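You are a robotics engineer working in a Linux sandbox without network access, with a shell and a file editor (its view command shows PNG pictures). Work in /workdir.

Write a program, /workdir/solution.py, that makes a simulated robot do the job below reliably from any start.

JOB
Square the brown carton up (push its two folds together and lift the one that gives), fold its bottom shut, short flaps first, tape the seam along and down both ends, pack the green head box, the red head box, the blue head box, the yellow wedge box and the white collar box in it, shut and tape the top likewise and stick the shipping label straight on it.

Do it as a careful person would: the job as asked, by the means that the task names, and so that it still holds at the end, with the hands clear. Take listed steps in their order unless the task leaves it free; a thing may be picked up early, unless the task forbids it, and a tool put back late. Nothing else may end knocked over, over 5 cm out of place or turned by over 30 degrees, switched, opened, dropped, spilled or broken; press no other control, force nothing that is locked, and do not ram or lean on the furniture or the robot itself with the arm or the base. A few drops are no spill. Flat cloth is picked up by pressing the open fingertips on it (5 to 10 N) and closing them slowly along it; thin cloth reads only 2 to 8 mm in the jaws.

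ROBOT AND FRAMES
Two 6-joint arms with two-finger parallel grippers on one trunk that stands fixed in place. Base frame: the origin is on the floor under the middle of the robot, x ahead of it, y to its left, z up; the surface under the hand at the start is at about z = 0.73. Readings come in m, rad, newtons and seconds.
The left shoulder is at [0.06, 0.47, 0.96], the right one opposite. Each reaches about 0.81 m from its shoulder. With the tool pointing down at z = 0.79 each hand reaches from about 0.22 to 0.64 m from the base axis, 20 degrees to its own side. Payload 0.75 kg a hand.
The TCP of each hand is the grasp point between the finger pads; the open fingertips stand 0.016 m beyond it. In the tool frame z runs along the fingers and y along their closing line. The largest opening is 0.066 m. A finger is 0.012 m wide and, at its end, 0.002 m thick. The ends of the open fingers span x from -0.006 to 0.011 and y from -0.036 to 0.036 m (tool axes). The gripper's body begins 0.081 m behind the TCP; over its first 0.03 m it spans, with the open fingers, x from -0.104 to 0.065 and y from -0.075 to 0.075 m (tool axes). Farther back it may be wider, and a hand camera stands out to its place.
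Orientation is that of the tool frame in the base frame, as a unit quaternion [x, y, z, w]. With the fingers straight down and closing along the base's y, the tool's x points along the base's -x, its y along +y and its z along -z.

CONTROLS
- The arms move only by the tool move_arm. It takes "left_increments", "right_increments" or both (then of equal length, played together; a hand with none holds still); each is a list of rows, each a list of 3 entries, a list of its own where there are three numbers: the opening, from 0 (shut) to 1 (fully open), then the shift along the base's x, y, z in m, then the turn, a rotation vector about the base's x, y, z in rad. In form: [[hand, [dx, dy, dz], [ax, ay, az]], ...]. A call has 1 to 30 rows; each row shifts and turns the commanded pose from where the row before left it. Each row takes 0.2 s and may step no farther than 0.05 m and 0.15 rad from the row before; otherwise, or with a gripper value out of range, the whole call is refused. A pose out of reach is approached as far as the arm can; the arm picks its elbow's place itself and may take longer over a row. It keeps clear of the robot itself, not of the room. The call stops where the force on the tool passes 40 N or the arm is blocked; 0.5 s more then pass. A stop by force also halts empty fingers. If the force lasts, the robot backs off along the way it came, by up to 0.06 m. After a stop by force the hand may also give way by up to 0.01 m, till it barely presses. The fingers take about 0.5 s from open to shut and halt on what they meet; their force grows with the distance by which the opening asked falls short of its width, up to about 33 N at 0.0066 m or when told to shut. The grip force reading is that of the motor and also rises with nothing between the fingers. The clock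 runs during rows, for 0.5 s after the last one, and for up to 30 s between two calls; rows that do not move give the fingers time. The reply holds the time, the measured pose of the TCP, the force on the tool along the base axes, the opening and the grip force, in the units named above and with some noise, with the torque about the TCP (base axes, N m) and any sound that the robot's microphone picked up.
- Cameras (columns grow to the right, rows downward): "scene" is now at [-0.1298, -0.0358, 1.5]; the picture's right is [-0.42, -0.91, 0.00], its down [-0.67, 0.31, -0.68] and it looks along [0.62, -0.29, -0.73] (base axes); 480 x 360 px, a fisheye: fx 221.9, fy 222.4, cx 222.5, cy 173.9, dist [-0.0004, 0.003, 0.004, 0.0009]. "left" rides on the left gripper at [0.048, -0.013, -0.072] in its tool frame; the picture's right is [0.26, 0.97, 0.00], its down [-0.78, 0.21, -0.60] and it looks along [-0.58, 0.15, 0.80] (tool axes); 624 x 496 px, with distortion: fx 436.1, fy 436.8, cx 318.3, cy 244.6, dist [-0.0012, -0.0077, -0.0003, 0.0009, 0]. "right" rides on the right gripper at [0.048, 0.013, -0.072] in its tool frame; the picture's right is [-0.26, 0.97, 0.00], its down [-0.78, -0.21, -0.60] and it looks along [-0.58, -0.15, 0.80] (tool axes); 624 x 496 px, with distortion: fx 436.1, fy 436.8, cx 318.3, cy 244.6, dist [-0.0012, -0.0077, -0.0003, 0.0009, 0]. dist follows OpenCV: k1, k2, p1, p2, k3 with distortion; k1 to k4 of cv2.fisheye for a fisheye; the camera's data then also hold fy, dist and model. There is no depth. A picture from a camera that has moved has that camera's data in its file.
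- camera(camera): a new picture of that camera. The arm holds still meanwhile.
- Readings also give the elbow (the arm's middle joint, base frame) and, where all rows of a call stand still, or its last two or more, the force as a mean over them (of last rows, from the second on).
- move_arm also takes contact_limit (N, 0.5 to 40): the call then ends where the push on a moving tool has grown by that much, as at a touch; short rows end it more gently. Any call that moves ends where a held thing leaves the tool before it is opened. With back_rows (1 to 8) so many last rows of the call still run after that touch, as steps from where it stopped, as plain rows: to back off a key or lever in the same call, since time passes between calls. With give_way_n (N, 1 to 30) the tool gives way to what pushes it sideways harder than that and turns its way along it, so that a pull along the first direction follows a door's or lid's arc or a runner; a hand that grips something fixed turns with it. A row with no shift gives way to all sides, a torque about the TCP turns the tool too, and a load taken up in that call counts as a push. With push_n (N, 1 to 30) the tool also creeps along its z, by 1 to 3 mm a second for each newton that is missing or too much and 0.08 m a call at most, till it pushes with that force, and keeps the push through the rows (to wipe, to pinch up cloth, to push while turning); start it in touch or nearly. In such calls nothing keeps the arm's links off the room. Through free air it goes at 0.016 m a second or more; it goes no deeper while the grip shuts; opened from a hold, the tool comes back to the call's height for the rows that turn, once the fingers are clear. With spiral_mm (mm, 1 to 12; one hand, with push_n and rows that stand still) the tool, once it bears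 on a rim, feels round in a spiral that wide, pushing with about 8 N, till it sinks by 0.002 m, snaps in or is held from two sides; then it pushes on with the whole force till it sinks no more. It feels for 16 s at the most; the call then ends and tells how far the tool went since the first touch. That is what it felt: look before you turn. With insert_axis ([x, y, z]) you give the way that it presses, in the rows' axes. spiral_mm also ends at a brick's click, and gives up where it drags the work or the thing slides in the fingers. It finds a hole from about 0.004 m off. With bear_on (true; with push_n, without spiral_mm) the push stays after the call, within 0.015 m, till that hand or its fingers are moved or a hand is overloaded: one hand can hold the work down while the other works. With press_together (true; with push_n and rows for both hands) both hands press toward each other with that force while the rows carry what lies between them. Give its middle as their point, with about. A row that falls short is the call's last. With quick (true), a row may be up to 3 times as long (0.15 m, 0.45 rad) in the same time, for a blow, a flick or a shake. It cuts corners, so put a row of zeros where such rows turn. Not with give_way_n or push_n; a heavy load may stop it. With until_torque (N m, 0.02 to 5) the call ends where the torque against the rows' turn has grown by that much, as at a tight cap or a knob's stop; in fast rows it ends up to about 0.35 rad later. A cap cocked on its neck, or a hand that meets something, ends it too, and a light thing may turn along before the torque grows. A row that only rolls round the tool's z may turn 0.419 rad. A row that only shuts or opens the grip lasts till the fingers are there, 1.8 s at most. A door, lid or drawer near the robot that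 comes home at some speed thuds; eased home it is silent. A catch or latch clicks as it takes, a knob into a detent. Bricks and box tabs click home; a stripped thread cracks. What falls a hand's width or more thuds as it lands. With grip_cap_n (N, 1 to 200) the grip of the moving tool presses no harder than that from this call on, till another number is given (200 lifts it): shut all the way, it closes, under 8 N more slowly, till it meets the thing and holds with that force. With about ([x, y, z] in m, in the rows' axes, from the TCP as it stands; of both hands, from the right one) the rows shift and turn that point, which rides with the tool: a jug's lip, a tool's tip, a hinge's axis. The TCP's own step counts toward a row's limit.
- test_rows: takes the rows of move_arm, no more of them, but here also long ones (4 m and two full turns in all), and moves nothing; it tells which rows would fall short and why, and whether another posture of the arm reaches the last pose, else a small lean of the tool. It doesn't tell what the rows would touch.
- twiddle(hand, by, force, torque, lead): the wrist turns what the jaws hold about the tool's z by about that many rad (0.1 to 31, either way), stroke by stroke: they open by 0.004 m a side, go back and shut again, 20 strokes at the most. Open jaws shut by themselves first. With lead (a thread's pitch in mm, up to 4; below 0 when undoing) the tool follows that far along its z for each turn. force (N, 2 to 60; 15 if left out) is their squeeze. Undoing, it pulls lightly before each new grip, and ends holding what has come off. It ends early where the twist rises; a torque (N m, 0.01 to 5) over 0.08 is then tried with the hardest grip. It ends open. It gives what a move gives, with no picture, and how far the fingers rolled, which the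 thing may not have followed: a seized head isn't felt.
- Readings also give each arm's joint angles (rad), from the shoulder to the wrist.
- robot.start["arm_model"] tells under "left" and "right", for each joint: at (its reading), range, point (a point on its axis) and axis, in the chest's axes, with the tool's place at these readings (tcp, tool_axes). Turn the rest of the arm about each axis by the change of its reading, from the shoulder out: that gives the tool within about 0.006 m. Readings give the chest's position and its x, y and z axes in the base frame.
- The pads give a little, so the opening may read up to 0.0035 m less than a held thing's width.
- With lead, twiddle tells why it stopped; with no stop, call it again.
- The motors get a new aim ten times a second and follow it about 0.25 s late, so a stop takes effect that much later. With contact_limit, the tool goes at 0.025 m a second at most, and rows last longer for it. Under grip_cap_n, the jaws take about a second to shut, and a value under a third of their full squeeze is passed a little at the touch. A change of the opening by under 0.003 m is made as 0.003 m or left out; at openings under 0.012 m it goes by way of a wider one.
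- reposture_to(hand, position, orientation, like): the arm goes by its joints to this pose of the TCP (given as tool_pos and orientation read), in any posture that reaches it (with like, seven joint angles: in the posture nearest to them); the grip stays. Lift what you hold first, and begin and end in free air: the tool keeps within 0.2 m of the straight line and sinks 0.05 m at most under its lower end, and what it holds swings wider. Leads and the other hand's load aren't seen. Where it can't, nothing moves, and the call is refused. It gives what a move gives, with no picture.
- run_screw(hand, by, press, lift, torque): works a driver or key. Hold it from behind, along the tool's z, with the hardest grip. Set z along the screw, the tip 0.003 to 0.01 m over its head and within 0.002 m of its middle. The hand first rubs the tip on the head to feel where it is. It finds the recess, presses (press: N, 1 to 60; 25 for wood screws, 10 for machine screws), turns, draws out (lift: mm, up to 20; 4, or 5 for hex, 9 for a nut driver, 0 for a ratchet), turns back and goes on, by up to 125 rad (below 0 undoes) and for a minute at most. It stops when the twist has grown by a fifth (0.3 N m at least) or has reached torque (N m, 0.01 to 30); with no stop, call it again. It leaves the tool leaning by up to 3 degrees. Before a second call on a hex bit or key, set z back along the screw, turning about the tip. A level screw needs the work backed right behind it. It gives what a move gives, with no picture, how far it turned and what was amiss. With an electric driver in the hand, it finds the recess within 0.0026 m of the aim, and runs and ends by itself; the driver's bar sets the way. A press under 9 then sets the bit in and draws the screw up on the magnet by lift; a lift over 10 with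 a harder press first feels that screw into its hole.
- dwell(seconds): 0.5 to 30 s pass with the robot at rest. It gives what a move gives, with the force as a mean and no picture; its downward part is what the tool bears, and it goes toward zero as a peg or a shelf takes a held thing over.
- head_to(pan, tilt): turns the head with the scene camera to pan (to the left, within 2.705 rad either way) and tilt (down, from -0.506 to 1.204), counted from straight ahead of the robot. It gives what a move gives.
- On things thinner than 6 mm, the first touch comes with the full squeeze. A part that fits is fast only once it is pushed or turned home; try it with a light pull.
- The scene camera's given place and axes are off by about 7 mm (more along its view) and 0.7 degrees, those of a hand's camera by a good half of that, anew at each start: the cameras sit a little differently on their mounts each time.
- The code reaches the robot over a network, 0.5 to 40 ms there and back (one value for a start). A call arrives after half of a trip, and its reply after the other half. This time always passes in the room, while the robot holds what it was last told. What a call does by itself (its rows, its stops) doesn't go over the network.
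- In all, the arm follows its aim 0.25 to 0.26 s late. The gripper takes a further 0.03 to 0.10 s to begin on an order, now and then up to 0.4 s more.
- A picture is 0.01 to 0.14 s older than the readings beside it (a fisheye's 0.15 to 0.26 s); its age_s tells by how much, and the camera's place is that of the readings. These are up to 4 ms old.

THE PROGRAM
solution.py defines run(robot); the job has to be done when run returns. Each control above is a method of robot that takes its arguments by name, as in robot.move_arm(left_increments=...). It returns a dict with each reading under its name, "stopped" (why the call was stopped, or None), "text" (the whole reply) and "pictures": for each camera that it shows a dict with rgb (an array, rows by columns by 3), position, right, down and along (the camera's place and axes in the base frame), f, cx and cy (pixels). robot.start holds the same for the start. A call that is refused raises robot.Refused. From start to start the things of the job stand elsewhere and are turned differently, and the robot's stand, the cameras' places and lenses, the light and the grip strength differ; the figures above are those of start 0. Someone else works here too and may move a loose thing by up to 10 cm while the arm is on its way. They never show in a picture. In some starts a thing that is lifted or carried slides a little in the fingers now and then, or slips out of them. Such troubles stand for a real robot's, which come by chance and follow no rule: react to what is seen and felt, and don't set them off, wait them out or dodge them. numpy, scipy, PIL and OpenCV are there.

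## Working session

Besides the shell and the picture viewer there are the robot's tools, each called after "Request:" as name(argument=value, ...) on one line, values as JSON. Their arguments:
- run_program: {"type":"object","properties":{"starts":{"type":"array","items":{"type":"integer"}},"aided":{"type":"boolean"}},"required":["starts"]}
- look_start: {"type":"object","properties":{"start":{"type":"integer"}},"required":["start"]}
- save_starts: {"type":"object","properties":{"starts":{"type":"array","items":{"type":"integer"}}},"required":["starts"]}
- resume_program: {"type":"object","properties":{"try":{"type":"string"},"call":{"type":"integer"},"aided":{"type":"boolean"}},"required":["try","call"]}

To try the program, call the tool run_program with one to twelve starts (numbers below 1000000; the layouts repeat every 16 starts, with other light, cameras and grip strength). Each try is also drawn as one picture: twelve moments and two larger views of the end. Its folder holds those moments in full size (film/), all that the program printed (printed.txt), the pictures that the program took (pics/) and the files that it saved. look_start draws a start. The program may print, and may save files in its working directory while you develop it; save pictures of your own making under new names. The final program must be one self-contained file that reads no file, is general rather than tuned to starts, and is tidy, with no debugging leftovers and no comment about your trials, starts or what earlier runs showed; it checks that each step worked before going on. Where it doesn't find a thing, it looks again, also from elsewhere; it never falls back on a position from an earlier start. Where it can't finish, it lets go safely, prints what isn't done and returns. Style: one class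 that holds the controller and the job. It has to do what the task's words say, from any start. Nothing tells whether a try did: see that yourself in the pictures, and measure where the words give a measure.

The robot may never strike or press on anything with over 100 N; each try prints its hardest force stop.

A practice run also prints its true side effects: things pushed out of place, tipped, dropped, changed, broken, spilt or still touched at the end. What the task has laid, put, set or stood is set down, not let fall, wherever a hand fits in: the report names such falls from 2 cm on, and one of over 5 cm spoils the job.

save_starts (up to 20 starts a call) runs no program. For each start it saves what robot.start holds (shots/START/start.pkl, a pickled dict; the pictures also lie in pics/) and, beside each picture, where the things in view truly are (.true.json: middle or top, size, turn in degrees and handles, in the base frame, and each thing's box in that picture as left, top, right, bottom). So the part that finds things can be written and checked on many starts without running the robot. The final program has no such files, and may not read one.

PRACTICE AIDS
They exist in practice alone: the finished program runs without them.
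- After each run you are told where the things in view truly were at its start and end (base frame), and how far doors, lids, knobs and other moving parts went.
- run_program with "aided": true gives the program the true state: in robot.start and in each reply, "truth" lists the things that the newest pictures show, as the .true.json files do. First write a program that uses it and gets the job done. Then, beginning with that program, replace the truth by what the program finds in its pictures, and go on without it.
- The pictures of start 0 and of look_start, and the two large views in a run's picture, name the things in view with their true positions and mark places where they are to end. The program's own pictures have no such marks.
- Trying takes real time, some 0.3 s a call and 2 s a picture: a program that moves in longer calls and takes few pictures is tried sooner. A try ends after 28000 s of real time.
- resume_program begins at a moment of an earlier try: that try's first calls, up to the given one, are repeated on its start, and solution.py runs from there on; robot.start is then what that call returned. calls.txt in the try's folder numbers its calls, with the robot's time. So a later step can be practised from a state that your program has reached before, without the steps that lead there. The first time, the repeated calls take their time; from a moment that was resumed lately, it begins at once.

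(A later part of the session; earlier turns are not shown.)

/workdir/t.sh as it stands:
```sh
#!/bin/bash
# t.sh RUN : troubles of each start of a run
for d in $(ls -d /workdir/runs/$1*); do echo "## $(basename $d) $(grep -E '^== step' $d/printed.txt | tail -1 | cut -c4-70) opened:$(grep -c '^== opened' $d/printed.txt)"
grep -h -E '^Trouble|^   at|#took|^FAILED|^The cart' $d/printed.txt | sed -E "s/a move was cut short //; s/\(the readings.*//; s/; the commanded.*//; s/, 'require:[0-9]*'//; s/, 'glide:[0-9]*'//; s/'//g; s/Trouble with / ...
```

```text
truly, at the start (base frame, m): brown carton middle [0.398, -0.289, 0.732], turned -117.0 degrees; green head box middle [0.53, 0.081, 0.745], turned -59.0 degrees; brown carton inside top [0.361, -0.27, 0.808], turned -117.0 degrees; red head box middle [0.414, 0.121, 0.746], turned -84.0 degrees; blue head box middle [0.274, -0.026, 0.747], turned 46.0 degrees; yellow wedge box middle [0.453, -0.068, 0.745], turned 75.0 degrees; white collar box middle [0.43, 0.236, 0.744], turned 114.0 degrees; shipping label middle [0.58, -0.177, 0.805], turned -99.0 degrees; brown carton back top flap middle [0.407, -0.462, 0.741], turned to 0.0 degrees (shut 90.0, open 0.0); brown carton back wall middle [0.33, -0.422, 0.741], turned to 178.0 degrees (shut 90.0, open 0.0); brown carton front top flap middle [0.475, -0.328, 0.732], turned to 0.0 degrees (shut 90.0, open 0.0); brown carton left top flap middle [0.487, -0.295, 0.738], turned to 0.0 degrees (shut 90.0, open 0.0); brown carton left wall middle [0.414, -0.258, 0.738], turned to 2.0 degrees (shut 90.0, open 0.0); brown carton back bottom flap middle [0.253, -0.383, 0.741], turned to 0.0 degrees (shut 90.0, open 0.0); brown carton left bottom flap middle [0.341, -0.22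, 0.738], turned to 0.0 degrees (shut 90.0, open 0.0); brown carton front bottom flap middle [0.321, -0.25, 0.732], turned to 0.0 degrees (shut 90.0, open 0.0)
truly, at the end (base frame, m): brown carton middle [0.364, -0.064, 0.78], turned -82.0 degrees; red tape gun middle [0.448, -0.634, 0.759], turned 1.0 degrees
truly, parts that move: brown carton back top flap turns from 90 (shut) to 0 (open) degrees: 0 at the start, -60 to 4 on the way, -33.6 at the end; brown carton back wall turns from 90 (shut) to 0 (open) degrees: 178 at the start, 45 to 178 on the way, 92.5 at the end; brown carton front top flap turns from 90 (shut) to 0 (open) degrees: 0 at the start, -60 to 3.5 on the way, -33.6 at the end; brown carton left top flap turns from 90 (shut) to 0 (open) degrees: 0 at the start, 0 to 0 on the way, 0 at the end; brown carton left wall turns from 90 (shut) to 0 (open) degrees: 2 at the start, 2 to 135.1 on the way, 87.5 at the end; brown carton back bottom flap turns from 90 (shut) to 0 (open) degrees: 0 at the start, 0 to 90.5 on the way, 90.2 at the end; brown carton left bottom flap turns from 90 (shut) to 0 (open) degrees: 0 at the start, 0 to 157.5 on the way, 89.9 at the end; brown carton front bottom flap turns from 90 (shut) to 0 (open) degrees: 0 at the start, -7.7 to 90.5 on the way, 90.2 at the end
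                                                                                                                                                                                                                                                                                                                                                                                                                                                                                                                                                                                                                                                                                                                                                                                                                                                                                                                                                                                                                                                                                                                                                                                                                                                                                                                                                                                                                                                                                                                                                                                                                                                                                                                                                                                                                                                                                                                                                                                                                                                                                                                                                                                                                                                                                                                                                                                                                                                                                                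                                                                                                  .

start 70: the program ran to its end; ended at 515 s after 280 calls; force stops 1, the hardest at 41 N; side effects: none; picture: runs/099_start70/film.png
truly, at the start (base frame, m): brown carton middle [0.41, -0.281, 0.732], turned -117.0 degrees; green head box middle [0.397, -0.031, 0.745], turned 93.0 degrees; brown carton inside top [0.373, -0.262, 0.808], turned -117.0 degrees; red head box middle [0.267, -0.078, 0.746], turned 22.0 degrees; blue head box middle [0.327, 0.14, 0.747], turned -103.0 degrees; yellow wedge box middle [0.44, 0.062, 0.745], turned 8.0 degrees; white collar box middle [0.475, 0.172, 0.744], turned -130.0 degrees; shipping label middle [0.619, -0.128, 0.805], turned -129.0 degrees; brown carton left wall middle [0.426, -0.25, 0.738], turned to 2.0 degrees (shut 90.0, open 0.0); brown carton left top flap middle [0.5, -0.286, 0.738], turned to 0.0 degrees (shut 90.0, open 0.0); brown carton front top flap middle [0.487, -0.32, 0.732], turned to 0.0 degrees (shut 90.0, open 0.0); brown carton left bottom flap middle [0.352, -0.213, 0.738], turned to 0.0 degrees (shut 90.0, open 0.0); brown carton front bottom flap middle [0.333, -0.242, 0.732], turned to 0.0 degrees (shut 90.0, open 0.0); brown carton back wall middle [0.343, -0.415, 0.741], turned to 178.0 degrees (shut 90.0, open 0.0); brown carton back top flap middle [0.42, -0.454, 0.741], turned to 0.0 degrees (shut 90.0, open 0.0); brown carton back bottom flap middle [0.266, -0.376, 0.741], turned to 0.0 degrees (shut 90.0, open 0.0)
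truly, at the end (base frame, m): brown carton middle [0.415, 0.011, 0.854], turned 166.0 degrees; green head box middle [0.579, 0.217, 0.745], turned 91.0 degrees; brown carton inside top [0.397, -0.063, 0.896], turned 166.0 degrees; red head box middle [0.563, -0.382, 0.746], turned -119.0 degrees; blue head box middle [0.379, 0.238, 0.747], turned -89.0 degrees; yellow wedge box middle [0.529, 0.09, 0.745], turned -29.0 degrees; white collar box middle [0.475, 0.172, 0.744], turned -130.0 degrees; shipping label middle [0.619, -0.128, 0.805], turned -129.0 degrees; brown carton right wall middle [0.285, -0.036, 0.854], turned to 87.5 degrees (shut 90.0, open 0.0); brown carton right bottom flap middle [0.322, -0.047, 0.894], turned to 95.7 degrees (shut 90.0, open 0.0); brown carton right top flap middle [0.285, -0.036, 0.771], turned to 0.2 degrees (shut 90.0, open 0.0); brown carton back bottom flap middle [0.374, -0.131, 0.94], turned to 7.8 degrees (shut 90.0, open 0.0); brown carton back wall middle [0.373, -0.136, 0.854], turned to 92.5 degrees (shut 90.0, open 0.0); brown carton front bottom flap middle [0.415, 0.011, 0.94], turned to 0.8 degrees (shut 90.0, open 0.0); brown carton back top flap middle [0.373, -0.137, 0.768], turned to -0.3 degrees (shut 90.0, open 0.0); brown carton front top flap middle [0.414, 0.008, 0.768], turned to 5.2 degrees (shut 90.0, open 0.0)
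truly, parts that move: brown carton left wall turns from 90 (shut) to 0 (open) degrees: 2 at the start, 2 to 135 on the way, 87.5 at the end; brown carton left top flap turns from 90 (shut) to 0 (open) degrees: 0 at the start, 0 to 0.4 on the way, 0.2 at the end; brown carton front top flap turns from 90 (shut) to 0 (open) degrees: 0 at the start, -1.5 to 17.9 on the way, 5.2 at the end; brown carton left bottom flap turns from 90 (shut) to 0 (open) degrees: 0 at the start, 0 to 122.3 on the way, 72.6 at the end; brown carton front bottom flap turns from 90 (shut) to 0 (open) degrees: 0 at the start, -2.2 to 0.8 on the way, 0.8 at the end; brown carton back wall turns from 90 (shut) to 0 (open) degrees: 178 at the start, 45 to 178 on the way, 92.5 at the end; brown carton back top flap turns from 90 (shut) to 0 (open) degrees: 0 at the start, -5.4 to 2.2 on the way, -0.3 at the end; brown carton back bottom flap turns from 90 (shut) to 0 (open) degrees: 0 at the start, 0 to 20.6 on the way, 7.8 at the end
                                                                                                                                                                                                                                                                                                                                                                                                                                                                                                                                                                                                                                                                                                                                                                                                                                                                                                                                                                                                                                                                                                                                                                                                                                                                                                                                                                                                                                  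                                                                                                                                                                                                                                                                                                                                                                                                                                                                                                                                                                                                                                                                                                                                                                                                                                                                                                                                                                                                                                                                                                                                                                .

start 71: the program ran to its end; ended at 1062 s after 575 calls; force stops 0; side effects: none; picture: runs/099_start71/film.png
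truly, at the start (base frame, m): brown carton middle [0.413, -0.155, 0.732], turned -78.0 degrees; green head box middle [0.484, 0.267, 0.745], turned 22.0 degrees; brown carton inside top [0.372, -0.164, 0.808], turned -78.0 degrees; red head box middle [0.619, 0.153, 0.746], turned -35.0 degrees; blue head box middle [0.327, 0.327, 0.747], turned 151.0 degrees; yellow wedge box middle [0.335, 0.096, 0.745], turned 102.0 degrees; white collar box middle [0.471, 0.087, 0.744], turned 46.0 degrees; shipping label middle [0.59, -0.064, 0.805], turned -79.0 degrees; brown carton left bottom flap middle [0.325, -0.138, 0.738], turned to 0.0 degrees (shut 90.0, open 0.0); brown carton front bottom flap middle [0.328, -0.173, 0.732], turned to 0.0 degrees (shut 90.0, open 0.0); brown carton left wall middle [0.405, -0.121, 0.738], turned to 2.0 degrees (shut 90.0, open 0.0); brown carton left top flap middle [0.486, -0.104, 0.738], turned to 0.0 degrees (shut 90.0, open 0.0); brown carton front top flap middle [0.497, -0.137, 0.732], turned to 0.0 degrees (shut 90.0, open 0.0); brown carton back bottom flap middle [0.359, -0.319, 0.741], turned to 0.0 degrees (shut 90.0, open 0.0); brown carton back wall middle [0.444, -0.302, 0.741], turned to 178.0 degrees (shut 90.0, open 0.0); brown carton back top flap middle [0.528, -0.284, 0.741], turned to 0.0 degrees (shut 90.0, open 0.0)
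truly, at the end (base frame, m): brown carton middle [0.372, -0.213, 0.78], turned -79.0 degrees; shipping label middle [0.328, -0.225, 0.83], turned 8.0 degrees; red tape gun middle [0.418, -0.578, 0.759], turned -1.0 degrees
truly, parts that move: brown carton left bottom flap turns from 90 (shut) to 0 (open) degrees: 0 at the start, 0 to 154.7 on the way, 89.7 at the end; brown carton front bottom flap turns from 90 (shut) to 0 (open) degrees: 0 at the start, 0 to 90.4 on the way, 90 at the end; brown carton left wall turns from 90 (shut) to 0 (open) degrees: 2 at the start, 2 to 135 on the way, 87.4 at the end; brown carton left top flap turns from 90 (shut) to 0 (open) degrees: 0 at the start, 0 to 102.1 on the way, 90 at the end; brown carton front top flap turns from 90 (shut) to 0 (open) degrees: 0 at the start, -60.1 to 90.6 on the way, 90.3 at the end; brown carton back bottom flap turns from 90 (shut) to 0 (open) degrees: 0 at the start, 0 to 90.4 on the way, 90 at the end; brown carton back wall turns from 90 (shut) to 0 (open) degrees: 178 at the start, 45 to 178 on the way, 92.6 at the end; brown carton back top flap turns from 90 (shut) to 0 (open) degrees: 0 at the start, -61.7 to 90.4 on the way, 90 at the end
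                                                                                                                                                                                                                                                                                                                                                                                                                                                                                                                                                                                                                                                                                                                                                                                                                                                                                                                                                                                                                                                                                                                                                                                                                                                                                                                                                                                                                                                                                                                                                                                                                                                                                                                                                                                                                                                                                                                                                                                                                                                                                                                                                                                                                                                                                                                                                                                                                                                                                                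                                                                                                  .

start 73: the program ran to its end; ended at 1226 s after 664 calls; force stops 0; side effects: none; picture: runs/099_start73/film.png
truly, at the start (base frame, m): green head box middle [0.407, 0.183, 0.745], turned -96.0 degrees; brown carton inside top [0.263, -0.14, 0.808], turned -90.0 degrees; red head box middle [0.252, 0.174, 0.746], turned -108.0 degrees; blue head box middle [0.4, 0.28, 0.747], turned 20.0 degrees; yellow wedge box middle [0.289, 0.032, 0.745], turned -157.0 degrees; white collar box middle [0.554, 0.098, 0.744], turned -82.0 degrees; shipping label middle [0.535, -0.045, 0.805], turned -90.0 degrees; brown carton back top flap middle [0.391, -0.29, 0.741], turned to 0.0 degrees (shut 90.0, open 0.0); brown carton front top flap middle [0.391, -0.14, 0.732], turned to 0.0 degrees (shut 90.0, open 0.0); brown carton back wall middle [0.305, -0.29, 0.741], turned to 178.0 degrees (shut 90.0, open 0.0); brown carton left top flap middle [0.387, -0.105, 0.738], turned to 0.0 degrees (shut 90.0, open 0.0); brown carton left wall middle [0.305, -0.105, 0.738], turned to 2.0 degrees (shut 90.0, open 0.0); brown carton back bottom flap middle [0.219, -0.29, 0.741], turned to 0.0 degrees (shut 90.0, open 0.0); brown carton left bottom flap middle [0.223, -0.105, 0.738], turned to 0.0 degrees (shut 90.0, open 0.0); label feeder middle [0.561, -0.045, 0.767], turned -90.0 degrees; red tape gun middle [0.359, -0.551, 0.759], turned 10.0 degrees
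truly, at the end (base frame, m): brown carton middle [0.378, -0.219, 0.78], turned -80.0 degrees; shipping label middle [0.335, -0.232, 0.83], turned 6.0 degrees; red tape gun middle [0.361, -0.543, 0.759], turned 22.0 degrees
truly, parts that move: brown carton back top flap turns from 90 (shut) to 0 (open) degrees: 0 at the start, -74.6 to 90.5 on the way, 90 at the end; brown carton front top flap turns from 90 (shut) to 0 (open) degrees: 0 at the start, -55.3 to 90.6 on the way, 90.3 at the end; brown carton back wall turns from 90 (shut) to 0 (open) degrees: 178 at the start, 45 to 178 on the way, 92.5 at the end; brown carton left top flap turns from 90 (shut) to 0 (open) degrees: 0 at the start, 0 to 102.8 on the way, 90 at the end; brown carton left wall turns from 90 (shut) to 0 (open) degrees: 2 at the start, 2 to 135.1 on the way, 87.5 at the end; brown carton back bottom flap turns from 90 (shut) to 0 (open) degrees: 0 at the start, 0 to 90.6 on the way, 90 at the end; brown carton left bottom flap turns from 90 (shut) to 0 (open) degrees: 0 at the start, 0 to 158.4 on the way, 89.7 at the end; brown carton front bottom flap turns from 90 (shut) to 0 (open) degrees: 0 at the start, -7.9 to 90.5 on the way, 90 at the end
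                                                                                                                                                                                                                                                                                                                                                                                                                                                                                                                                                                                                                                                                                                                                                                                                                                                                                                                                                                                                                                                                                                                                                                                                                                                                                                                                                                                                                                                                                                                                                                                                                                                                                                                                                                                                                                                                                                                                                                                                                                                                                                                                                                                                                                                                                                                                                                                                                                                                                                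                                                                                                  .

start 75: the program ran to its end; ended at 1089 s after 603 calls; force stops 0; side effects: none; picture: runs/099_start75/film.png
truly, at the start (base frame, m): green head box middle [0.271, 0.143, 0.745], turned 64.0 degrees; brown carton inside top [0.313, -0.19, 0.808], turned -90.0 degrees; red head box middle [0.396, 0.239, 0.746], turned -152.0 degrees; blue head box middle [0.495, 0.184, 0.747], turned -109.0 degrees; yellow wedge box middle [0.372, 0.081, 0.745], turned 104.0 degrees; white collar box middle [0.49, 0.09, 0.744], turned 6.0 degrees; shipping label middle [0.585, -0.095, 0.805], turned -90.0 degrees; brown carton left wall middle [0.355, -0.155, 0.738], turned to 2.0 degrees (shut 90.0, open 0.0); brown carton left bottom flap middle [0.273, -0.155, 0.738], turned to 0.0 degrees (shut 90.0, open 0.0); brown carton back wall middle [0.355, -0.34, 0.741], turned to 178.0 degrees (shut 90.0, open 0.0); brown carton front bottom flap middle [0.269, -0.19, 0.732], turned to 0.0 degrees (shut 90.0, open 0.0); brown carton left top flap middle [0.437, -0.155, 0.738], turned to 0.0 degrees (shut 90.0, open 0.0); brown carton front top flap middle [0.441, -0.19, 0.732], turned to 0.0 degrees (shut 90.0, open 0.0); brown carton back bottom flap middle [0.269, -0.34, 0.741], turned to 0.0 degrees (shut 90.0, open 0.0); brown carton back top flap middle [0.441, -0.34, 0.741], turned to 0.0 degrees (shut 90.0, open 0.0); label feeder middle [0.611, -0.095, 0.767], turned -90.0 degrees
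truly, at the end (base frame, m): brown carton middle [0.371, -0.215, 0.78], turned -79.0 degrees; shipping label middle [0.323, -0.221, 0.83], turned 11.0 degrees; red tape gun middle [0.421, -0.599, 0.759], turned 9.0 degrees
truly, parts that move: brown carton left wall turns from 90 (shut) to 0 (open) degrees: 2 at the start, 2 to 135 on the way, 87.4 at the end; brown carton left bottom flap turns from 90 (shut) to 0 (open) degrees: 0 at the start, 0 to 153.2 on the way, 89.7 at the end; brown carton back wall turns from 90 (shut) to 0 (open) degrees: 178 at the start, 45 to 178 on the way, 92.6 at the end; brown carton front bottom flap turns from 90 (shut) to 0 (open) degrees: 0 at the start, 0 to 90.4 on the way, 90 at the end; brown carton left top flap turns from 90 (shut) to 0 (open) degrees: 0 at the start, 0 to 104.4 on the way, 90 at the end; brown carton front top flap turns from 90 (shut) to 0 (open) degrees: 0 at the start, -58.2 to 90.6 on the way, 90.3 at the end; brown carton back bottom flap turns from 90 (shut) to 0 (open) degrees: 0 at the start, 0 to 90.4 on the way, 90 at the end; brown carton back top flap turns from 90 (shut) to 0 (open) degrees: 0 at the start, -59.6 to 90.4 on the way, 90.1 at the end
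                                                                                                                                                                                                                                                                                                                                                                                                                                                                                                                                                                                                                                                                                                                                                                                                                                                                                                                                                                                                                                                                                                                                                                                                                                                                                                                                                                                                                                                                                                                                                                                                                                                                                                                                                                                                                                                                                                                                                                                                                                                                                                                                                                                                                                                                                                                                                                                                                                                                                                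                                                                                                  .

start 76: the program ran to its end; ended at 463 s after 252 calls; force stops 1, the hardest at 40 N; side effects: order carton front bottom is still touched; picture: runs/099_start76/film.png
truly, at the start (base frame, m): brown carton middle [0.355, -0.14, 0.732], turned -90.0 degrees; green head box middle [0.278, 0.0, 0.745], turned -12.0 degrees; brown carton inside top [0.313, -0.14, 0.808], turned -90.0 degrees; red head box middle [0.368, 0.174, 0.746], turned 99.0 degrees; blue head box middle [0.568, 0.139, 0.747], turned 100.0 degrees; yellow wedge box middle [0.274, 0.204, 0.745], turned 20.0 degrees; white collar box middle [0.412, 0.286, 0.744], turned 45.0 degrees; shipping label middle [0.585, -0.045, 0.805], turned -90.0 degrees; brown carton left wall middle [0.355, -0.105, 0.738], turned to 2.0 degrees (shut 90.0, open 0.0); brown carton left bottom flap middle [0.273, -0.105, 0.738], turned to 0.0 degrees (shut 90.0, open 0.0); brown carton front bottom flap middle [0.269, -0.14, 0.732], turned to 0.0 degrees (shut 90.0, open 0.0); brown carton left top flap middle [0.437, -0.105, 0.738], turned to 0.0 degrees (shut 90.0, open 0.0); brown carton front top flap middle [0.441, -0.14, 0.732], turned to 0.0 degrees (shut 90.0, open 0.0); brown carton back wall middle [0.355, -0.29, 0.741], turned to 178.0 degrees (shut 90.0, open 0.0); brown carton back bottom flap middle [0.269, -0.29, 0.741], turned to 0.0 degrees (shut 90.0, open 0.0); brown carton back top flap middle [0.441, -0.29, 0.741], turned to 0.0 degrees (shut 90.0, open 0.0)
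truly, at the end (base frame, m): brown carton middle [0.282, -0.034, 0.791], turned -112.0 degrees; shipping label middle [0.585, -0.045, 0.805], turned -90.0 degrees
truly, parts that move: brown carton left wall turns from 90 (shut) to 0 (open) degrees: 2 at the start, 2 to 135.1 on the way, 88 at the end; brown carton left bottom flap turns from 90 (shut) to 0 (open) degrees: 0 at the start, 0 to 125.8 on the way, 74.9 at the end; brown carton front bottom flap turns from 90 (shut) to 0 (open) degrees: 0 at the start, -1.6 to 15.9 on the way, 2.8 at the end; brown carton left top flap turns from 90 (shut) to 0 (open) degrees: 0 at the start, 0 to 0 on the way, 0 at the end; brown carton front top flap turns from 90 (shut) to 0 (open) degrees: 0 at the start, -5.8 to 13.9 on the way, 1.4 at the end; brown carton back wall turns from 90 (shut) to 0 (open) degrees: 178 at the start, 45 to 178 on the way, 92 at the end; brown carton back bottom flap turns from 90 (shut) to 0 (open) degrees: 0 at the start, 0 to 24 on the way, 7 at the end; brown carton back top flap turns from 90 (shut) to 0 (open) degrees: 0 at the start, -15.1 to 1.4 on the way, -0 at the end
                                                                                                                                                                                                                                                                                                                                                                                                                                                                                                                                                                                                                                                                                                                                                                                                                                                                                                                                                                                                                                                                                                                                                                                                                                                                   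                                                                                                                                                                                                                                                                                                                                                                                                                                                                                                                                                                                                                                                                                                                                                                                                                                                                                                                                                                                                                                                                                                                                                                                                                                                                                                                               .

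start 77: the program ran to its end; ended at 456 s after 243 calls; force stops 1, the hardest at 43 N; side effects: none; picture: runs/099_start77/film.png
truly, at the start (base frame, m): green head box middle [0.298, 0.166, 0.745], turned -179.0 degrees; brown carton inside top [0.313, -0.09, 0.808], turned -90.0 degrees; red head box middle [0.464, 0.11, 0.746], turned -108.0 degrees; blue head box middle [0.433, 0.22, 0.747], turned -165.0 degrees; yellow wedge box middle [0.577, 0.127, 0.745], turned 81.0 degrees; white collar box middle [0.541, 0.269, 0.744], turned 59.0 degrees; shipping label middle [0.585, 0.005, 0.805], turned -90.0 degrees; brown carton left top flap middle [0.437, -0.055, 0.738], turned to 0.0 degrees (shut 90.0, open 0.0); brown carton left wall middle [0.355, -0.055, 0.738], turned to 2.0 degrees (shut 90.0, open 0.0); brown carton front top flap middle [0.441, -0.09, 0.732], turned to 0.0 degrees (shut 90.0, open 0.0); brown carton left bottom flap middle [0.273, -0.055, 0.738], turned to 0.0 degrees (shut 90.0, open 0.0); brown carton back wall middle [0.355, -0.24, 0.741], turned to 178.0 degrees (shut 90.0, open 0.0); brown carton back top flap middle [0.441, -0.24, 0.741], turned to 0.0 degrees (shut 90.0, open 0.0); brown carton front bottom flap middle [0.269, -0.09, 0.732], turned to 0.0 degrees (shut 90.0, open 0.0); brown carton back bottom flap middle [0.269, -0.24, 0.741], turned to 0.0 degrees (shut 90.0, open 0.0); label feeder middle [0.611, 0.005, 0.767], turned -90.0 degrees
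truly, at the end (base frame, m): brown carton middle [0.425, -0.003, 0.854], turned 164.0 degrees; green head box middle [0.271, 0.229, 0.745], turned 179.0 degrees; brown carton inside top [0.403, -0.077, 0.896], turned 164.0 degrees; red head box middle [0.464, 0.11, 0.746], turned -108.0 degrees; blue head box middle [0.433, 0.22, 0.747], turned -165.0 degrees; yellow wedge box middle [0.578, 0.148, 0.745], turned 119.0 degrees; white collar box middle [0.541, 0.269, 0.744], turned 59.0 degrees; shipping label middle [0.585, 0.005, 0.805], turned -90.0 degrees; brown carton right wall middle [0.294, -0.045, 0.854], turned to 88.6 degrees (shut 90.0, open 0.0); brown carton right bottom flap middle [0.33, -0.056, 0.895], turned to 95.4 degrees (shut 90.0, open 0.0); brown carton right top flap middle [0.294, -0.045, 0.771], turned to 0.3 degrees (shut 90.0, open 0.0); brown carton back bottom flap middle [0.379, -0.146, 0.94], turned to 6.4 degrees (shut 90.0, open 0.0); brown carton back wall middle [0.378, -0.15, 0.854], turned to 91.4 degrees (shut 90.0, open 0.0); brown carton front bottom flap middle [0.424, -0.005, 0.94], turned to 2.5 degrees (shut 90.0, open 0.0); brown carton back top flap middle [0.378, -0.15, 0.768], turned to -0.7 degrees (shut 90.0, open 0.0); brown carton front top flap middle [0.424, -0.007, 0.768], turned to 5.3 degrees (shut 90.0, open 0.0)
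truly, parts that move: brown carton left top flap turns from 90 (shut) to 0 (open) degrees: 0 at the start, 0 to 0 on the way, 0 at the end; brown carton left wall turns from 90 (shut) to 0 (open) degrees: 2 at the start, 2 to 135.1 on the way, 88.6 at the end; brown carton front top flap turns from 90 (shut) to 0 (open) degrees: 0 at the start, 0 to 18.1 on the way, 5.3 at the end; brown carton left bottom flap turns from 90 (shut) to 0 (open) degrees: 0 at the start, 0 to 120.6 on the way, 71.7 at the end; brown carton back wall turns from 90 (shut) to 0 (open) degrees: 178 at the start, 45 to 178 on the way, 91.4 at the end; brown carton back top flap turns from 90 (shut) to 0 (open) degrees: 0 at the start, -1.4 to 0.7 on the way, -0.7 at the end; brown carton front bottom flap turns from 90 (shut) to 0 (open) degrees: 0 at the start, -2.9 to 2.5 on the way, 2.5 at the end; brown carton back bottom flap turns from 90 (shut) to 0 (open) degrees: 0 at the start, -0.3 to 18.5 on the way, 6.4 at the end
                                                                                                                                                                                                                                                                                                                                                                                                                                                                                                                                                                                                                                                                                                                                                                                                                                                                                                                                                                                                                                                                                                                                                                                                                                                                                                                                                                                                                                    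                                                                                                                                                                                                                                                                                                                                                                                                                                                                                                                                                                                                                                                                                                                                                                                                                                                                                                                                                                                                                                                                                                                                                              .

start 78: the program ran to its end; ended at 508 s after 276 calls; force stops 1, the hardest at 43 N; side effects: none; picture: runs/099_start78/film.png
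truly, at the start (base frame, m): brown carton middle [0.38, -0.224, 0.732], turned -92.0 degrees; green head box middle [0.263, -0.078, 0.745], turned -140.0 degrees; brown carton inside top [0.338, -0.223, 0.808], turned -92.0 degrees; red head box middle [0.374, 0.037, 0.746], turned -33.0 degrees; blue head box middle [0.284, 0.162, 0.747], turned -77.0 degrees; yellow wedge box middle [0.55, -0.235, 0.745], turned 149.0 degrees; white collar box middle [0.525, -0.018, 0.744], turned -154.0 degrees; shipping label middle [0.624, -0.118, 0.805], turned -89.0 degrees; brown carton left bottom flap middle [0.299, -0.187, 0.738], turned to 0.0 degrees (shut 90.0, open 0.0); brown carton back wall middle [0.376, -0.374, 0.741], turned to 178.0 degrees (shut 90.0, open 0.0); brown carton back top flap middle [0.462, -0.376, 0.741], turned to 0.0 degrees (shut 90.0, open 0.0); brown carton left wall middle [0.381, -0.189, 0.738], turned to 2.0 degrees (shut 90.0, open 0.0); brown carton back bottom flap middle [0.29, -0.371, 0.741], turned to 0.0 degrees (shut 90.0, open 0.0); brown carton front bottom flap middle [0.294, -0.222, 0.732], turned to 0.0 degrees (shut 90.0, open 0.0); brown carton front top flap middle [0.467, -0.226, 0.732], turned to 0.0 degrees (shut 90.0, open 0.0); brown carton left top flap middle [0.464, -0.191, 0.738], turned to 0.0 degrees (shut 90.0, open 0.0)
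truly, at the end (base frame, m): brown carton middle [0.403, -0.004, 0.854], turned 157.0 degrees; green head box middle [0.425, 0.232, 0.745], turned -119.0 degrees; brown carton inside top [0.373, -0.074, 0.896], turned 157.0 degrees; red head box middle [0.476, 0.106, 0.746], turned -59.0 degrees; blue head box middle [0.299, 0.232, 0.747], turned 0.0 degrees; yellow wedge box middle [0.551, -0.264, 0.745], turned -89.0 degrees; white collar box middle [0.548, -0.367, 0.744], turned 151.0 degrees; shipping label middle [0.624, -0.118, 0.805], turned -89.0 degrees; brown carton right wall middle [0.267, -0.029, 0.854], turned to 87.5 degrees (shut 90.0, open 0.0); brown carton right bottom flap middle [0.301, -0.045, 0.895], turned to 95.2 degrees (shut 90.0, open 0.0); brown carton right top flap middle [0.267, -0.029, 0.771], turned to 0.0 degrees (shut 90.0, open 0.0); brown carton back bottom flap middle [0.338, -0.139, 0.94], turned to 5.0 degrees (shut 90.0, open 0.0); brown carton back wall middle [0.337, -0.142, 0.854], turned to 92.5 degrees (shut 90.0, open 0.0); brown carton front bottom flap middle [0.403, -0.004, 0.94], turned to 0.8 degrees (shut 90.0, open 0.0); brown carton back top flap middle [0.336, -0.143, 0.768], turned to -0.7 degrees (shut 90.0, open 0.0); brown carton front top flap middle [0.401, -0.007, 0.768], turned to 5.3 degrees (shut 90.0, open 0.0)
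truly, parts that move: brown carton left bottom flap turns from 90 (shut) to 0 (open) degrees: 0 at the start, 0 to 116.5 on the way, 69.1 at the end; brown carton back wall turns from 90 (shut) to 0 (open) degrees: 178 at the start, 45 to 178 on the way, 92.5 at the end; brown carton back top flap turns from 90 (shut) to 0 (open) degrees: 0 at the start, -3.6 to 1.1 on the way, -0.7 at the end; brown carton left wall turns from 90 (shut) to 0 (open) degrees: 2 at the start, 2 to 135.1 on the way, 87.5 at the end; brown carton back bottom flap turns from 90 (shut) to 0 (open) degrees: 0 at the start, 0 to 16 on the way, 5 at the end; brown carton front bottom flap turns from 90 (shut) to 0 (open) degrees: 0 at the start, -1.5 to 0.8 on the way, 0.8 at the end; brown carton front top flap turns from 90 (shut) to 0 (open) degrees: 0 at the start, -0.1 to 18.3 on the way, 5.3 at the end; brown carton left top flap turns from 90 (shut) to 0 (open) degrees: 0 at the start, 0 to 0 on the way, 0 at the end
                                                                                                                                                                                                                                                                                                                                                                                                                                                                                                                                                                                                                                                                                                                                                                                                                                                                                                                                                                                                                                                                                                                                                                                                                                                                                                                                                                                                                                        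                                                                                                                                                                                                                                                                                                                                                                                                                                                                                                                                                                                                                                                                                                                                                                                                                                                                                                                                                                                                                                                                                                                                                          .
```

```bash
cd /workdir; N=7 W=170 ./t.sh 099
```

```text
## 099_start64 step 15 putting the tape gun back @557 t=999.5 real=1558 opened:2
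#took [1,1,1,1,1,1] [1,1,1] 0
The carton is packed,taped and labelled.
## 099_start65 step 15 putting the tape gun back @737 t=1282.0 real=1800 opened:2
! folding the bottom shut: (stopped in row 1 (right hand): force at 41 N at 169 [shut_bottom:1983,shut_flaps:1592,fold_short_flaps:1570,fold:1561,bend:1530,settle:777]
#took [1,1,1,1,1,1] [1,1,1] 0
! packing the white box: the left hand was stopped on its way (stopped in row 7 (left hand): the held thing left the tool at 430 [pack:1814,go:841,send:861]
! packing the white box: the white box could not be picked up at 488 [pack:1809,pick:1156]
! packing the white box: the white box could not be picked up at 532 [pack:1809,pick:1156]
#took [1,1,1,1,1,1] [1,1,1] 0
The carton is packed,taped and labelled.
## 099_start66 step 3 standing it on its top @157 t=266.1 real=461 opened:2
! folding the bottom shut: (stopped in row 3 (right hand): force at 42 N at 211 [shut_bottom:1983,shut_flaps:1595,fold_long_flap:1587,bend:1527]
! folding the bottom shut: the left hand cannot reach [0.22 0.01 0.86] at 226 [shut_bottom:1982,carry:1425,go:822]
! folding the bottom shut: the left hand cannot reach [ 0.22 -0. 0.86] at 234 [shut_bottom:1982,carry:1425,go:822]
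! folding the bottom shut: the left hand cannot reach [ 0.22 -0. 0.86] at 242 [shut_bottom:1982,carry:1425,go:822]
! folding the bottom shut: the left hand cannot reach [ 0.22 -0. 0.86] at 250 [shut_bottom:1982,carry:1425,go:822]
FAILED RuntimeError(the right hand cannot reach [ 0.57 -0.13 0.93]) [run:11,ends:93,go:822]
## 099_start67 step 15 putting the tape gun back @576 t=1030.8 real=1555 opened:2
#took [1,1,1,1,1,1] [1,1,0] 0
#took [1,1,1,1,1,1] [1,1,1] 1
The carton is packed,taped and labelled.
## 099_start68 step 8 packing the red box @461 t=791.0 real=1298 opened:3
#took [1,0,1,1,1,1] [1,1,0] 0
#took [1,1,1,1,1,0] [0,1,0] 0
! packing the blue box: the blue box is not to be seen at 478 [pack:1809,pick:1134,seek:986]
! packing the blue box: the blue box is not to be seen at 503 [pack:1809,pick:1134,seek:986]
! packing the blue box: the blue box is not to be seen at 528 [pack:1809,pick:1134,seek:986]
! packing the blue box: the blue box is not to be seen at 553 [pack:1809,pick:1134,seek:986]
! packing the blue box: the blue box is not to be seen at 578 [pack:1809,pick:1134,seek:986]
## 099_start70 step 3 standing it on its top @185 t=329.9 real=549 opened:2
! folding the bottom shut: (stopped in row 3 (right hand): force at 41 N at 236 [shut_bottom:1983,shut_flaps:1595,fold_long_flap:1587,bend:1527]
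! folding the bottom shut: the left hand cannot reach [ 0.23 -0.02 0.86] at 249 [shut_bottom:1982,carry:1425,go:822]
! folding the bottom shut: the left hand cannot reach [ 0.23 -0.02 0.86] at 258 [shut_bottom:1982,carry:1425,go:822]
! folding the bottom shut: the left hand cannot reach [ 0.23 -0.02 0.86] at 266 [shut_bottom:1982,carry:1425,go:822]
! folding the bottom shut: the left hand cannot reach [ 0.23 -0.02 0.86] at 274 [shut_bottom:1982,carry:1425,go:822]
FAILED RuntimeError(the right hand cannot reach [ 0.59 -0.12 0.93]) [run:11,ends:93,go:822]
## 099_start71 step 15 putting the tape gun back @567 t=1035.3 real=1604 opened:2
#took [1,1,1,1,1,1] [1,1,1] 0
#took [1,1,1,1,1,1] [1,1,1] 1
The carton is packed,taped and labelled.
## 099_start73 step 15 putting the tape gun back @656 t=1200.2 real=1831 opened:2
#took [1,1,1,1,1,0] [1,0,0] 0
#took [1,1,1,1,1,0] [0,0,0] 0
! taping the bottom: the tape did not take at 318 [tape_bottom:1990,seal:1974]
#took [1,1,1,1,1,1] [1,1,1] 0
#took [1,1,1,1,1,1] [1,0,1] 1
The carton is packed,taped and labelled.
## 099_start75 step 15 putting the tape gun back @595 t=1062.7 real=1632 opened:3
#took [1,1,1,1,1,1] [1,1,1] 0
The carton is packed,taped and labelled.
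## 099_start76 step 3 standing it on its top @143 t=262.3 real=455 opened:2
! folding the bottom shut: (stopped in row 1 (left hand): force at 40 N at 205 [shut_bottom:1983,shut_flaps:1600,fold_long_flap:1586,bend:1530,settle:777]
! folding the bottom shut: the carton is not to be seen at 217 [take_stock:2059,inspect_carton:1024]
! folding the bottom shut: the carton is not to be seen at 225 [take_stock:2059,inspect_carton:1024]
! folding the bottom shut: the carton is not to be seen at 233 [take_stock:2059,inspect_carton:1024]
! folding the bottom shut: the carton is not to be seen at 241 [take_stock:2059,inspect_carton:1024]
## 099_start77 step 3 standing it on its top @128 t=236.1 real=417 opened:2
! folding the bottom shut: (stopped in row 3 (right hand): force at 43 N at 176 [shut_bottom:1983,shut_flaps:1595,fold_long_flap:1587,bend:1527]
! folding the bottom shut: the left hand was stopped on its way (left hand SHORT) at 194 [shut_bottom:1982,carry:1425,go:841,send:861]
! folding the bottom shut: the right hand cannot reach [ 0.56 -0.11 0.86] at 208 [shut_bottom:1982,carry:1425,go:822]
! folding the bottom shut: the left hand was stopped on its way (left hand SHORT) at 221 [shut_bottom:1982,carry:1425,go:841,send:861]
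! folding the bottom shut: the right hand cannot reach [ 0.56 -0.11 0.86] at 235 [shut_bottom:1982,carry:1425,go:822]
FAILED RuntimeError(the right hand cannot reach [ 0.6 -0.14 0.93]) [run:11,ends:93,go:822]
## 099_start78 step 3 standing it on its top @183 t=330.0 real=527 opened:2
! folding the bottom shut: (stopped in row 3 (right hand): force at 43 N at 233 [shut_bottom:1983,shut_flaps:1595,fold_long_flap:1587,bend:1527]
! folding the bottom shut: the left hand cannot reach [ 0.23 -0. 0.86] at 246 [shut_bottom:1982,carry:1425,go:822]
! folding the bottom shut: the left hand cannot reach [ 0.23 -0. 0.86] at 254 [shut_bottom:1982,carry:1425,go:822]
! folding the bottom shut: the left hand cannot reach [ 0.23 -0. 0.86] at 262 [shut_bottom:1982,carry:1425,go:822]
! folding the bottom shut: the left hand cannot reach [ 0.23 -0. 0.86] at 270 [shut_bottom:1982,carry:1425,go:822]
FAILED RuntimeError(the right hand cannot reach [ 0.56 -0.17 0.93]) [run:11,ends:93,go:822]
```

```bash
cd /workdir; for s in 66 77 64; do echo "#### $s"; sed -n '/^== step 3/,/^Trouble\|^== step 4/p' runs/099_start$s/printed.txt | cut -c1-215 | head -26; done
```

```text
#### 66
== step 3 standing it on its top @157 t=266.1 real=461
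163 {'left': 45} L(300 20 920) e(4 3 -1) F(-2 10 3) w0 R(334 -188 881) e(0 1 -1) F(-0 -7 1) w0 | true(333 -80 854 h99 c88 t0) b[0 -0 1 41] err(2 9 -0 h2) est c94 [0 0 0 0]
164 {'left': 100} L(300 7 894) e(2 2 -2) F(0 3 6) w0 R(335 -188 880) e(1 1 -2) F(0 -1 -0) w0 | true(331 -80 854 h99 c88 t0) b[0 -0 1 102] err(4 9 0 h2) est c94 [0 0 0 0]
165 {'left': 45} L(290 13 917) e(-6 -4 -4) F(3 -5 -0) w0 R(335 -188 880) e(1 1 -2) F(-1 -1 -1) w0 | true(326 -81 854 h100 c87 t0) b[0 -0 1 52] err(9 10 -0 h1) est c94 [0 0 0 0]
168 see 0.93 true(326 -82 854 h100 c87 t0) b[0 -0 1 51] err(7 10 -0 h0) est c92 [0 0 0 53]
174 {'right': 45} L(291 37 884) e(0 -2 2) F(-4 12 1) w0 R(326 -170 919) e(-0 -3 -2) F(2 -11 1) w0 | true(325 -82 854 h99 c90 t0) b[0 47 0 51] err(8 10 -0 h1) est c92 [0 0 0 53]
177 {'right': 100} L(292 37 884) e(1 -2 2) F(-1 1 1) w0 R(319 -152 896) e(-5 4 -0) F(2 4 3) w0 | true(323 -82 854 h98 c90 t0) b[0 101 0 51] err(9 11 -0 h1) est c92 [0 0 0 53]
178 {'right': 45} L(292 37 884) e(1 -2 2) F(-1 2 -0) w0 R(318 -158 923) e(-8 9 2) F(3 2 -0) w0 | true(323 -82 854 h98 c90 t0) b[0 55 0 51] err(9 11 -0 h1) est c92 [0 0 0 53]
181 see 0.93 true(323 -82 854 h98 c90 t0) b[0 54 0 51] err(0 9 -0 h3) est c93 [0 53 0 53]
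188 {'left': 100, 'right': 100} L(288 5 893) e(2 3 -3) F(-1 5 6) w0 R(319 -163 893) e(1 -4 -2) F(-2 -4 6) w0 | true(324 -82 854 h98 c90 t0) b[0 110 0 104] err(-1 8 -0 h3) est c93 [0 53 0 53]
189 {'left': 115, 'right': 115} L(287 6 889) e(2 3 1) F(-2 4 9) w0 R(319 -164 888) e(1 -4 0) F(-1 -1 8) w0 | true(324 -82 854 h98 c90 t0) b[0 121 -0 114] err(-1 8 0 h3) est c93 [0 53 0 53]
190 {'left': 128, 'right': 128} L(286 6 888) e(1 0 7) F(-2 3 11) w0 R(320 -167 883) e(2 -4 2) F(-2 1 9) w0 | true(324 -82 854 h98 c90 t0) b[0 133 -1 115] err(-1 9 0 h3) est c93 [0 53 0 53]
191 {'left': 140, 'right': 140} L(285 7 887) e(0 -3 10) F(2 -10 19) w0 R(321 -168 882) e(2 -2 5) F(1 7 13) w0 | true(323 -83 854 h98 c90 t0) b[0 139 -2 119] err(0 9 0 h3) est c93 [0 53 0 53]
192 {'right': 150} L(283 6 887) e(-1 -3 10) F(3 -8 18) w0 R(323 -174 876) e(3 -4 2) F(-1 10 11) w0 | true(322 -84 854 h98 c89 t0) b[0 158 -2 119] err(2 10 0 h3) est c93 [0 53 0 53]
195 {'left': 80, 'right': 80} L(282 3 899) e(-3 -1 -7) F(2 -4 2) w0 R(311 -154 900) e(-6 6 -6) F(3 3 -1) w0 | true(320 -87 854 h97 c88 t0) b[0 97 0 91] err(4 14 -0 h4) est c93 [0 53 0 53]
197 see 0.94 true(320 -87 854 h97 c88 t0) b[0 96 0 72] err(6 10 -0 h0) est c91 [0 92 0 92]
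#gap -13 39 ['fold_long_flap:1584', 'reach_flaps:1518']
#gap -13 12 ['fold_long_flap:1584', 'reach_flaps:1518']
204 {'right': 20} L(244 -89 882) e(0 0 -0) F(-7 0 1) w0 R(397 -63 946) e(3 -2 0) F(10 -0 2) w0 | true(321 -85 855 h91 c88 t1) b[17 96 0 73] err(4 7 -1 h6) est c91 [0 92 0 92]
207 {'right': 52} L(225 -93 879) e(-19 -4 -3) F(-12 3 -2) w0 R(376 -68 934) e(8 -4 1) F(14 -4 20) w0 | true(302 -88 852 h88 c87 t1) b[19 96 -0 74] err(23 11 2 h9) est c91 [0 92 0 92]
210 {'right': 75} L(213 -98 880) e(-31 -8 -2) F(-11 2 -2) w0 R(360 -63 922) e(3 2 5) F(15 1 32) w0 | true(289 -89 852 h91 c87 t1) b[18 96 -0 74] err(36 12 2 h6) est c91 [0 92 0 92]
   [211] stopped: stopped in row 3 (right hand): the force on the tool passed its limit at 42 N (the readings are from after the
Trouble with folding the bottom shut: a move was cut short (stopped in row 3 (right hand): the force on the tool passed its limit at 42 N (the readings are from after the stop); the commanded pose is now the measure
#### 77
== step 3 standing it on its top @128 t=236.1 real=417
134 {'left': 45} L(292 21 920) e(4 2 -1) F(-3 11 4) w0 R(328 -186 880) e(-0 0 -2) F(-2 -8 -0) w0 | true(322 -74 854 h100 c89 t0) b[0 0 0 42] err(6 5 -0 h1) est c93 [0 0 0 0]
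135 {'left': 100} L(293 9 892) e(3 2 -4) F(-0 4 6) w0 R(329 -186 880) e(0 1 -2) F(-2 -1 -1) w0 | true(321 -75 854 h100 c89 t0) b[0 0 0 106] err(6 6 0 h1) est c93 [0 0 0 0]
136 {'left': 45} L(285 13 916) e(-3 -6 -5) F(2 -5 0) w0 R(329 -186 880) e(0 1 -2) F(-1 -1 -0) w0 | true(318 -75 854 h101 c87 t0) b[0 0 0 56] err(10 7 -0 h-0) est c93 [0 0 0 0]
139 see 0.94 true(318 -75 854 h101 c87 t0) b[0 0 0 53] err(3 7 -0 h2) est c94 [0 0 0 53]
145 {'right': 45} L(273 39 884) e(1 -0 2) F(-4 12 1) w0 R(321 -166 920) e(1 -1 -1) F(2 -10 2) w0 | true(317 -72 854 h101 c93 t0) b[0 43 0 53] err(4 3 -0 h3) est c94 [0 0 0 53]
146 {'right': 100} L(274 39 884) e(1 -0 2) F(-1 5 0) w0 R(315 -151 896) e(-3 2 -0) F(-0 -5 8) w0 | true(316 -72 854 h101 c92 t0) b[-0 102 -2 53] err(5 4 -0 h3) est c94 [0 0 0 53]
147 {'right': 45} L(274 39 884) e(1 -0 2) F(-1 3 1) w0 R(304 -150 920) e(-16 15 -2) F(3 3 1) w0 | true(313 -73 854 h100 c92 t0) b[-0 63 -2 53] err(7 5 -0 h3) est c94 [0 0 0 53]
150 see 0.96 true(312 -72 854 h99 c92 t0) b[-0 50 -1 53] err(5 5 -0 h2) est c91 [0 53 0 53]
154 {'left': 100, 'right': 100} L(279 10 894) e(1 2 -1) F(-1 1 5) w0 R(312 -154 895) e(1 -2 -1) F(-2 -2 6) w0 | true(312 -71 854 h99 c92 t0) b[-0 105 -1 101] err(4 4 0 h2) est c91 [0 53 0 53]
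155 {'left': 115, 'right': 115} L(279 10 890) e(1 1 2) F(-1 2 10) w0 R(313 -157 886) e(1 -3 -2) F(-3 0 6) w0 | true(312 -71 854 h100 c92 t0) b[-0 126 -1 111] err(4 4 0 h2) est c91 [0 53 0 53]
156 {'left': 128, 'right': 128} L(279 12 889) e(1 1 7) F(-2 2 13) w0 R(314 -161 881) e(2 -5 -1) F(-2 2 6) w0 | true(312 -72 854 h99 c92 t0) b[-0 140 -2 115] err(4 4 0 h2) est c91 [0 53 0 53]
157 {'left': 140, 'right': 140} L(278 13 888) e(0 -2 11) F(1 -8 17) w0 R(317 -166 876) e(3 -6 -1) F(1 6 6) w0 | true(312 -71 854 h99 c92 t0) b[-0 157 -3 118] err(4 4 0 h2) est c91 [0 53 0 53]
158 {'right': 150} L(277 13 888) e(-0 -2 11) F(1 -7 17) w0 R(316 -166 875) e(2 -2 1) F(1 12 10) w0 | true(312 -72 854 h99 c92 t0) b[-0 159 -3 118] err(5 4 0 h2) est c91 [0 53 0 53]
160 {'left': 80, 'right': 80} L(276 10 900) e(-3 1 -6) F(2 -4 2) w0 R(308 -154 901) e(-3 0 -5) F(3 4 -1) w0 | true(311 -77 854 h99 c88 t0) b[-0 97 -1 89] err(6 10 -0 h3) est c91 [0 53 0 53]
162 see 0.96 true(310 -76 854 h99 c88 t0) b[-0 96 -1 72] err(2 7 -0 h4) est c94 [0 92 0 92]
#gap -13 39 ['fold_long_flap:1584', 'reach_flaps:1518']
#gap -13 12 ['fold_long_flap:1584', 'reach_flaps:1518']
169 {'right': 20} L(233 -88 877) e(0 0 -5) F(-6 -5 -2) w0 R(383 -48 946) e(4 -2 0) F(4 -5 4) w0 | true(307 -79 855 h94 c87 t1) b[17 96 -1 72] err(5 10 -1 h8) est c94 [0 92 0 92]
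172 {'right': 52} L(213 -94 876) e(-20 -5 -6) F(-11 -2 -3) w0 R(362 -55 936) e(8 -3 3) F(17 -1 17) w0 | true(288 -84 852 h92 c87 t2) b[18 96 -1 73] err(25 15 2 h10) est c94 [0 92 0 92]
175 {'right': 75} L(200 -100 877) e(-33 -10 -5) F(-9 -6 0) w0 R(345 -52 923) e(1 2 5) F(14 5 33) w0 | true(273 -87 853 h98 c87 t1) b[18 96 -1 73] err(40 18 1 h4) est c94 [0 92 0 92]
   [176] stopped: stopped in row 3 (right hand): the force on the tool passed its limit at 43 N (the readings are from after the
Trouble with folding the bottom shut: a move was cut short (stopped in row 3 (right hand): the force on the tool passed its limit at 43 N (the readings are from after the stop); the commanded pose is now the measure
#### 64
== step 3 standing it on its top @143 t=252.1 real=429
149 {'left': 45} L(296 16 921) e(1 -0 -1) F(-2 10 3) w0 R(326 -189 883) e(-1 2 1) F(-2 -8 -0) w0 | true(333 -74 854 h99 c86 t0) b[0 -0 0 43] err(-2 1 -0 h-0) est c92 [0 0 0 0]
150 {'left': 100} L(293 5 893) e(-3 -0 -2) F(-0 2 5) w0 R(326 -189 883) e(-1 1 1) F(-4 -2 -0) w0 | true(328 -73 855 h99 c87 t0) b[0 -0 -2 102] err(3 1 -1 h0) est c92 [0 0 0 0]
151 {'left': 45} L(284 9 919) e(-10 -8 -2) F(2 -5 -0) w0 R(327 -189 883) e(-1 1 1) F(-3 -1 1) w0 | true(324 -75 854 h100 c87 t0) b[0 -0 -2 52] err(7 3 -0 h-1) est c92 [0 0 0 0]
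154 see 0.94 true(324 -75 854 h100 c87 t0) b[0 -0 -2 50] err(1 1 -0 h-0) est c92 [0 0 0 53]
161 {'right': 45} L(281 33 883) e(-2 -3 1) F(-2 8 0) w0 R(321 -171 919) e(2 -1 -2) F(5 -8 2) w0 | true(324 -78 854 h101 c89 t0) b[0 46 -1 50] err(0 4 -0 h-1) est c92 [0 0 0 53]
164 {'right': 100} L(282 32 883) e(-1 -4 1) F(-0 0 2) w0 R(313 -155 895) e(-4 3 -1) F(-1 1 3) w0 | true(323 -79 854 h100 c89 t0) b[0 100 -1 50] err(2 5 -0 h-0) est c92 [0 0 0 53]
165 {'right': 45} L(282 32 883) e(-1 -4 1) F(-0 0 2) w0 R(315 -163 922) e(-5 7 1) F(2 3 -0) w0 | true(323 -79 854 h101 c89 t0) b[0 54 -1 50] err(2 5 -0 h-1) est c92 [0 0 0 53]
168 see 0.95 true(323 -79 854 h101 c89 t0) b[0 54 -1 50] err(-3 -1 -0 h1) est c93 [0 53 0 53]
172 {'left': 100, 'right': 100} L(282 -3 895) e(-0 1 -1) F(-1 1 5) w0 R(316 -166 894) e(-0 -2 -2) F(-3 -1 6) w0 | true(324 -80 854 h101 c89 t0) b[0 104 -1 99] err(-3 0 0 h1) est c93 [0 53 0 53]
173 {'left': 115, 'right': 115} L(281 -2 888) e(-0 1 -0) F(-1 1 6) w0 R(316 -169 885) e(-0 -3 -3) F(-2 1 6) w0 | true(324 -80 854 h101 c89 t0) b[0 125 -2 112] err(-3 0 -0 h1) est c93 [0 53 0 53]
174 {'left': 128, 'right': 128} L(281 2 880) e(-0 2 -2) F(-1 1 5) w0 R(317 -174 879) e(-0 -5 -3) F(-3 1 3) w0 | true(323 -79 854 h101 c89 t0) b[0 143 -6 131] err(-3 -0 -0 h1) est c93 [0 53 0 53]
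175 {'left': 140, 'right': 140} L(280 7 874) e(-0 4 -3) F(2 -5 7) w0 R(319 -179 874) e(1 -6 -3) F(-1 4 4) w0 | true(324 -79 854 h101 c89 t0) b[0 159 -8 148] err(-3 -1 -0 h1) est c93 [0 53 0 53]
176 {'left': 150, 'right': 150} L(280 11 870) e(1 3 -3) F(4 -13 4) w0 R(319 -178 873) e(0 -2 -0) F(1 12 10) w0 | true(324 -79 854 h101 c89 t0) b[0 159 -7 158] err(-3 -1 0 h1) est c93 [0 53 0 53]
178 {'left': 80, 'right': 80} L(278 -2 897) e(-4 0 -10) F(2 -5 0) w0 R(315 -167 900) e(-2 -1 -6) F(3 2 -0) w0 | true(320 -80 854 h102 c87 t0) b[0 97 -1 96] err(1 0 -0 h-0) est c93 [0 53 0 53]
180 see 0.96 true(320 -80 854 h102 c87 t0) b[0 96 -1 96] err(0 -1 -0 h0) est c93 [0 92 0 92]
#gap -13 39 ['fold_long_flap:1584', 'reach_flaps:1518']
#gap -13 12 ['fold_long_flap:1584', 'reach_flaps:1518']
186 {'right': 20} L(240 -103 881) e(0 -1 -2) F(-6 -2 -2) w0 R(387 -59 946) e(1 -1 0) F(7 1 2) w0 | true(324 -81 857 h96 c91 t2) b[21 96 -1 96] err(-5 -0 -3 h7) est c93 [0 92 0 92]
189 {'right': 52} L(232 -105 880) e(-8 -3 -2) F(-8 -4 -1) w0 R(361 -66 931) e(1 -2 -2) F(12 3 6) w0 | true(314 -85 854 h99 c87 t0) b[49 96 -1 96] err(6 3 -0 h4) est c93 [0 92 0 92]
192 {'right': 75} L(238 -103 880) e(-2 -1 -2) F(-1 -4 -1) w0 R(346 -63 917) e(-4 3 -1) F(1 1 2) w0 | true(321 -83 854 h100 c87 t0) b[80 96 -1 96] err(-1 2 0 h3) est c93 [0 92 0 92]
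193 {'right': 90} L(239 -101 879) e(-1 -0 -3) F(-0 0 -2) w0 R(344 -64 910) e(-3 3 4) F(-1 -1 15) w0 | true(321 -84 854 h100 c87 t0) b[90 96 -1 96] err(-2 3 -0 h3) est c93 [0 92 0 92]
196 see 0.92 true(321 -84 854 h100 c87 t0) b[90 96 -1 96] err(-3 -0 0 h-1) est c93 [90 92 0 92]
202 {'left': 20} L(249 -104 945) e(-1 -1 -1) F(-5 -4 1) w0 R(349 -63 910) e(2 4 4) F(3 3 12) w0 | true(326 -83 854 h100 c87 t0) b[90 96 20 96] err(-8 -1 -0 h-1) est c93 [90 92 0 92]
203 {'left': 52} L(275 -100 935) e(-2 -1 2) F(-8 4 6) w0 R(349 -64 909) e(2 3 3) F(2 4 12) w0 | true(326 -84 854 h99 c87 t0) b[90 96 44 96] err(-8 -0 0 h-0) est c93 [90 92 0 92]
206 {'left': 75} L(294 -92 916) e(7 5 -1) F(2 -3 4) w0 R(347 -64 910) e(-1 3 3) F(-0 1 14) w0 | true(324 -84 854 h100 c87 t0) b[90 96 80 96] err(-6 0 -0 h-1) est c93 [90 92 0 92]
```

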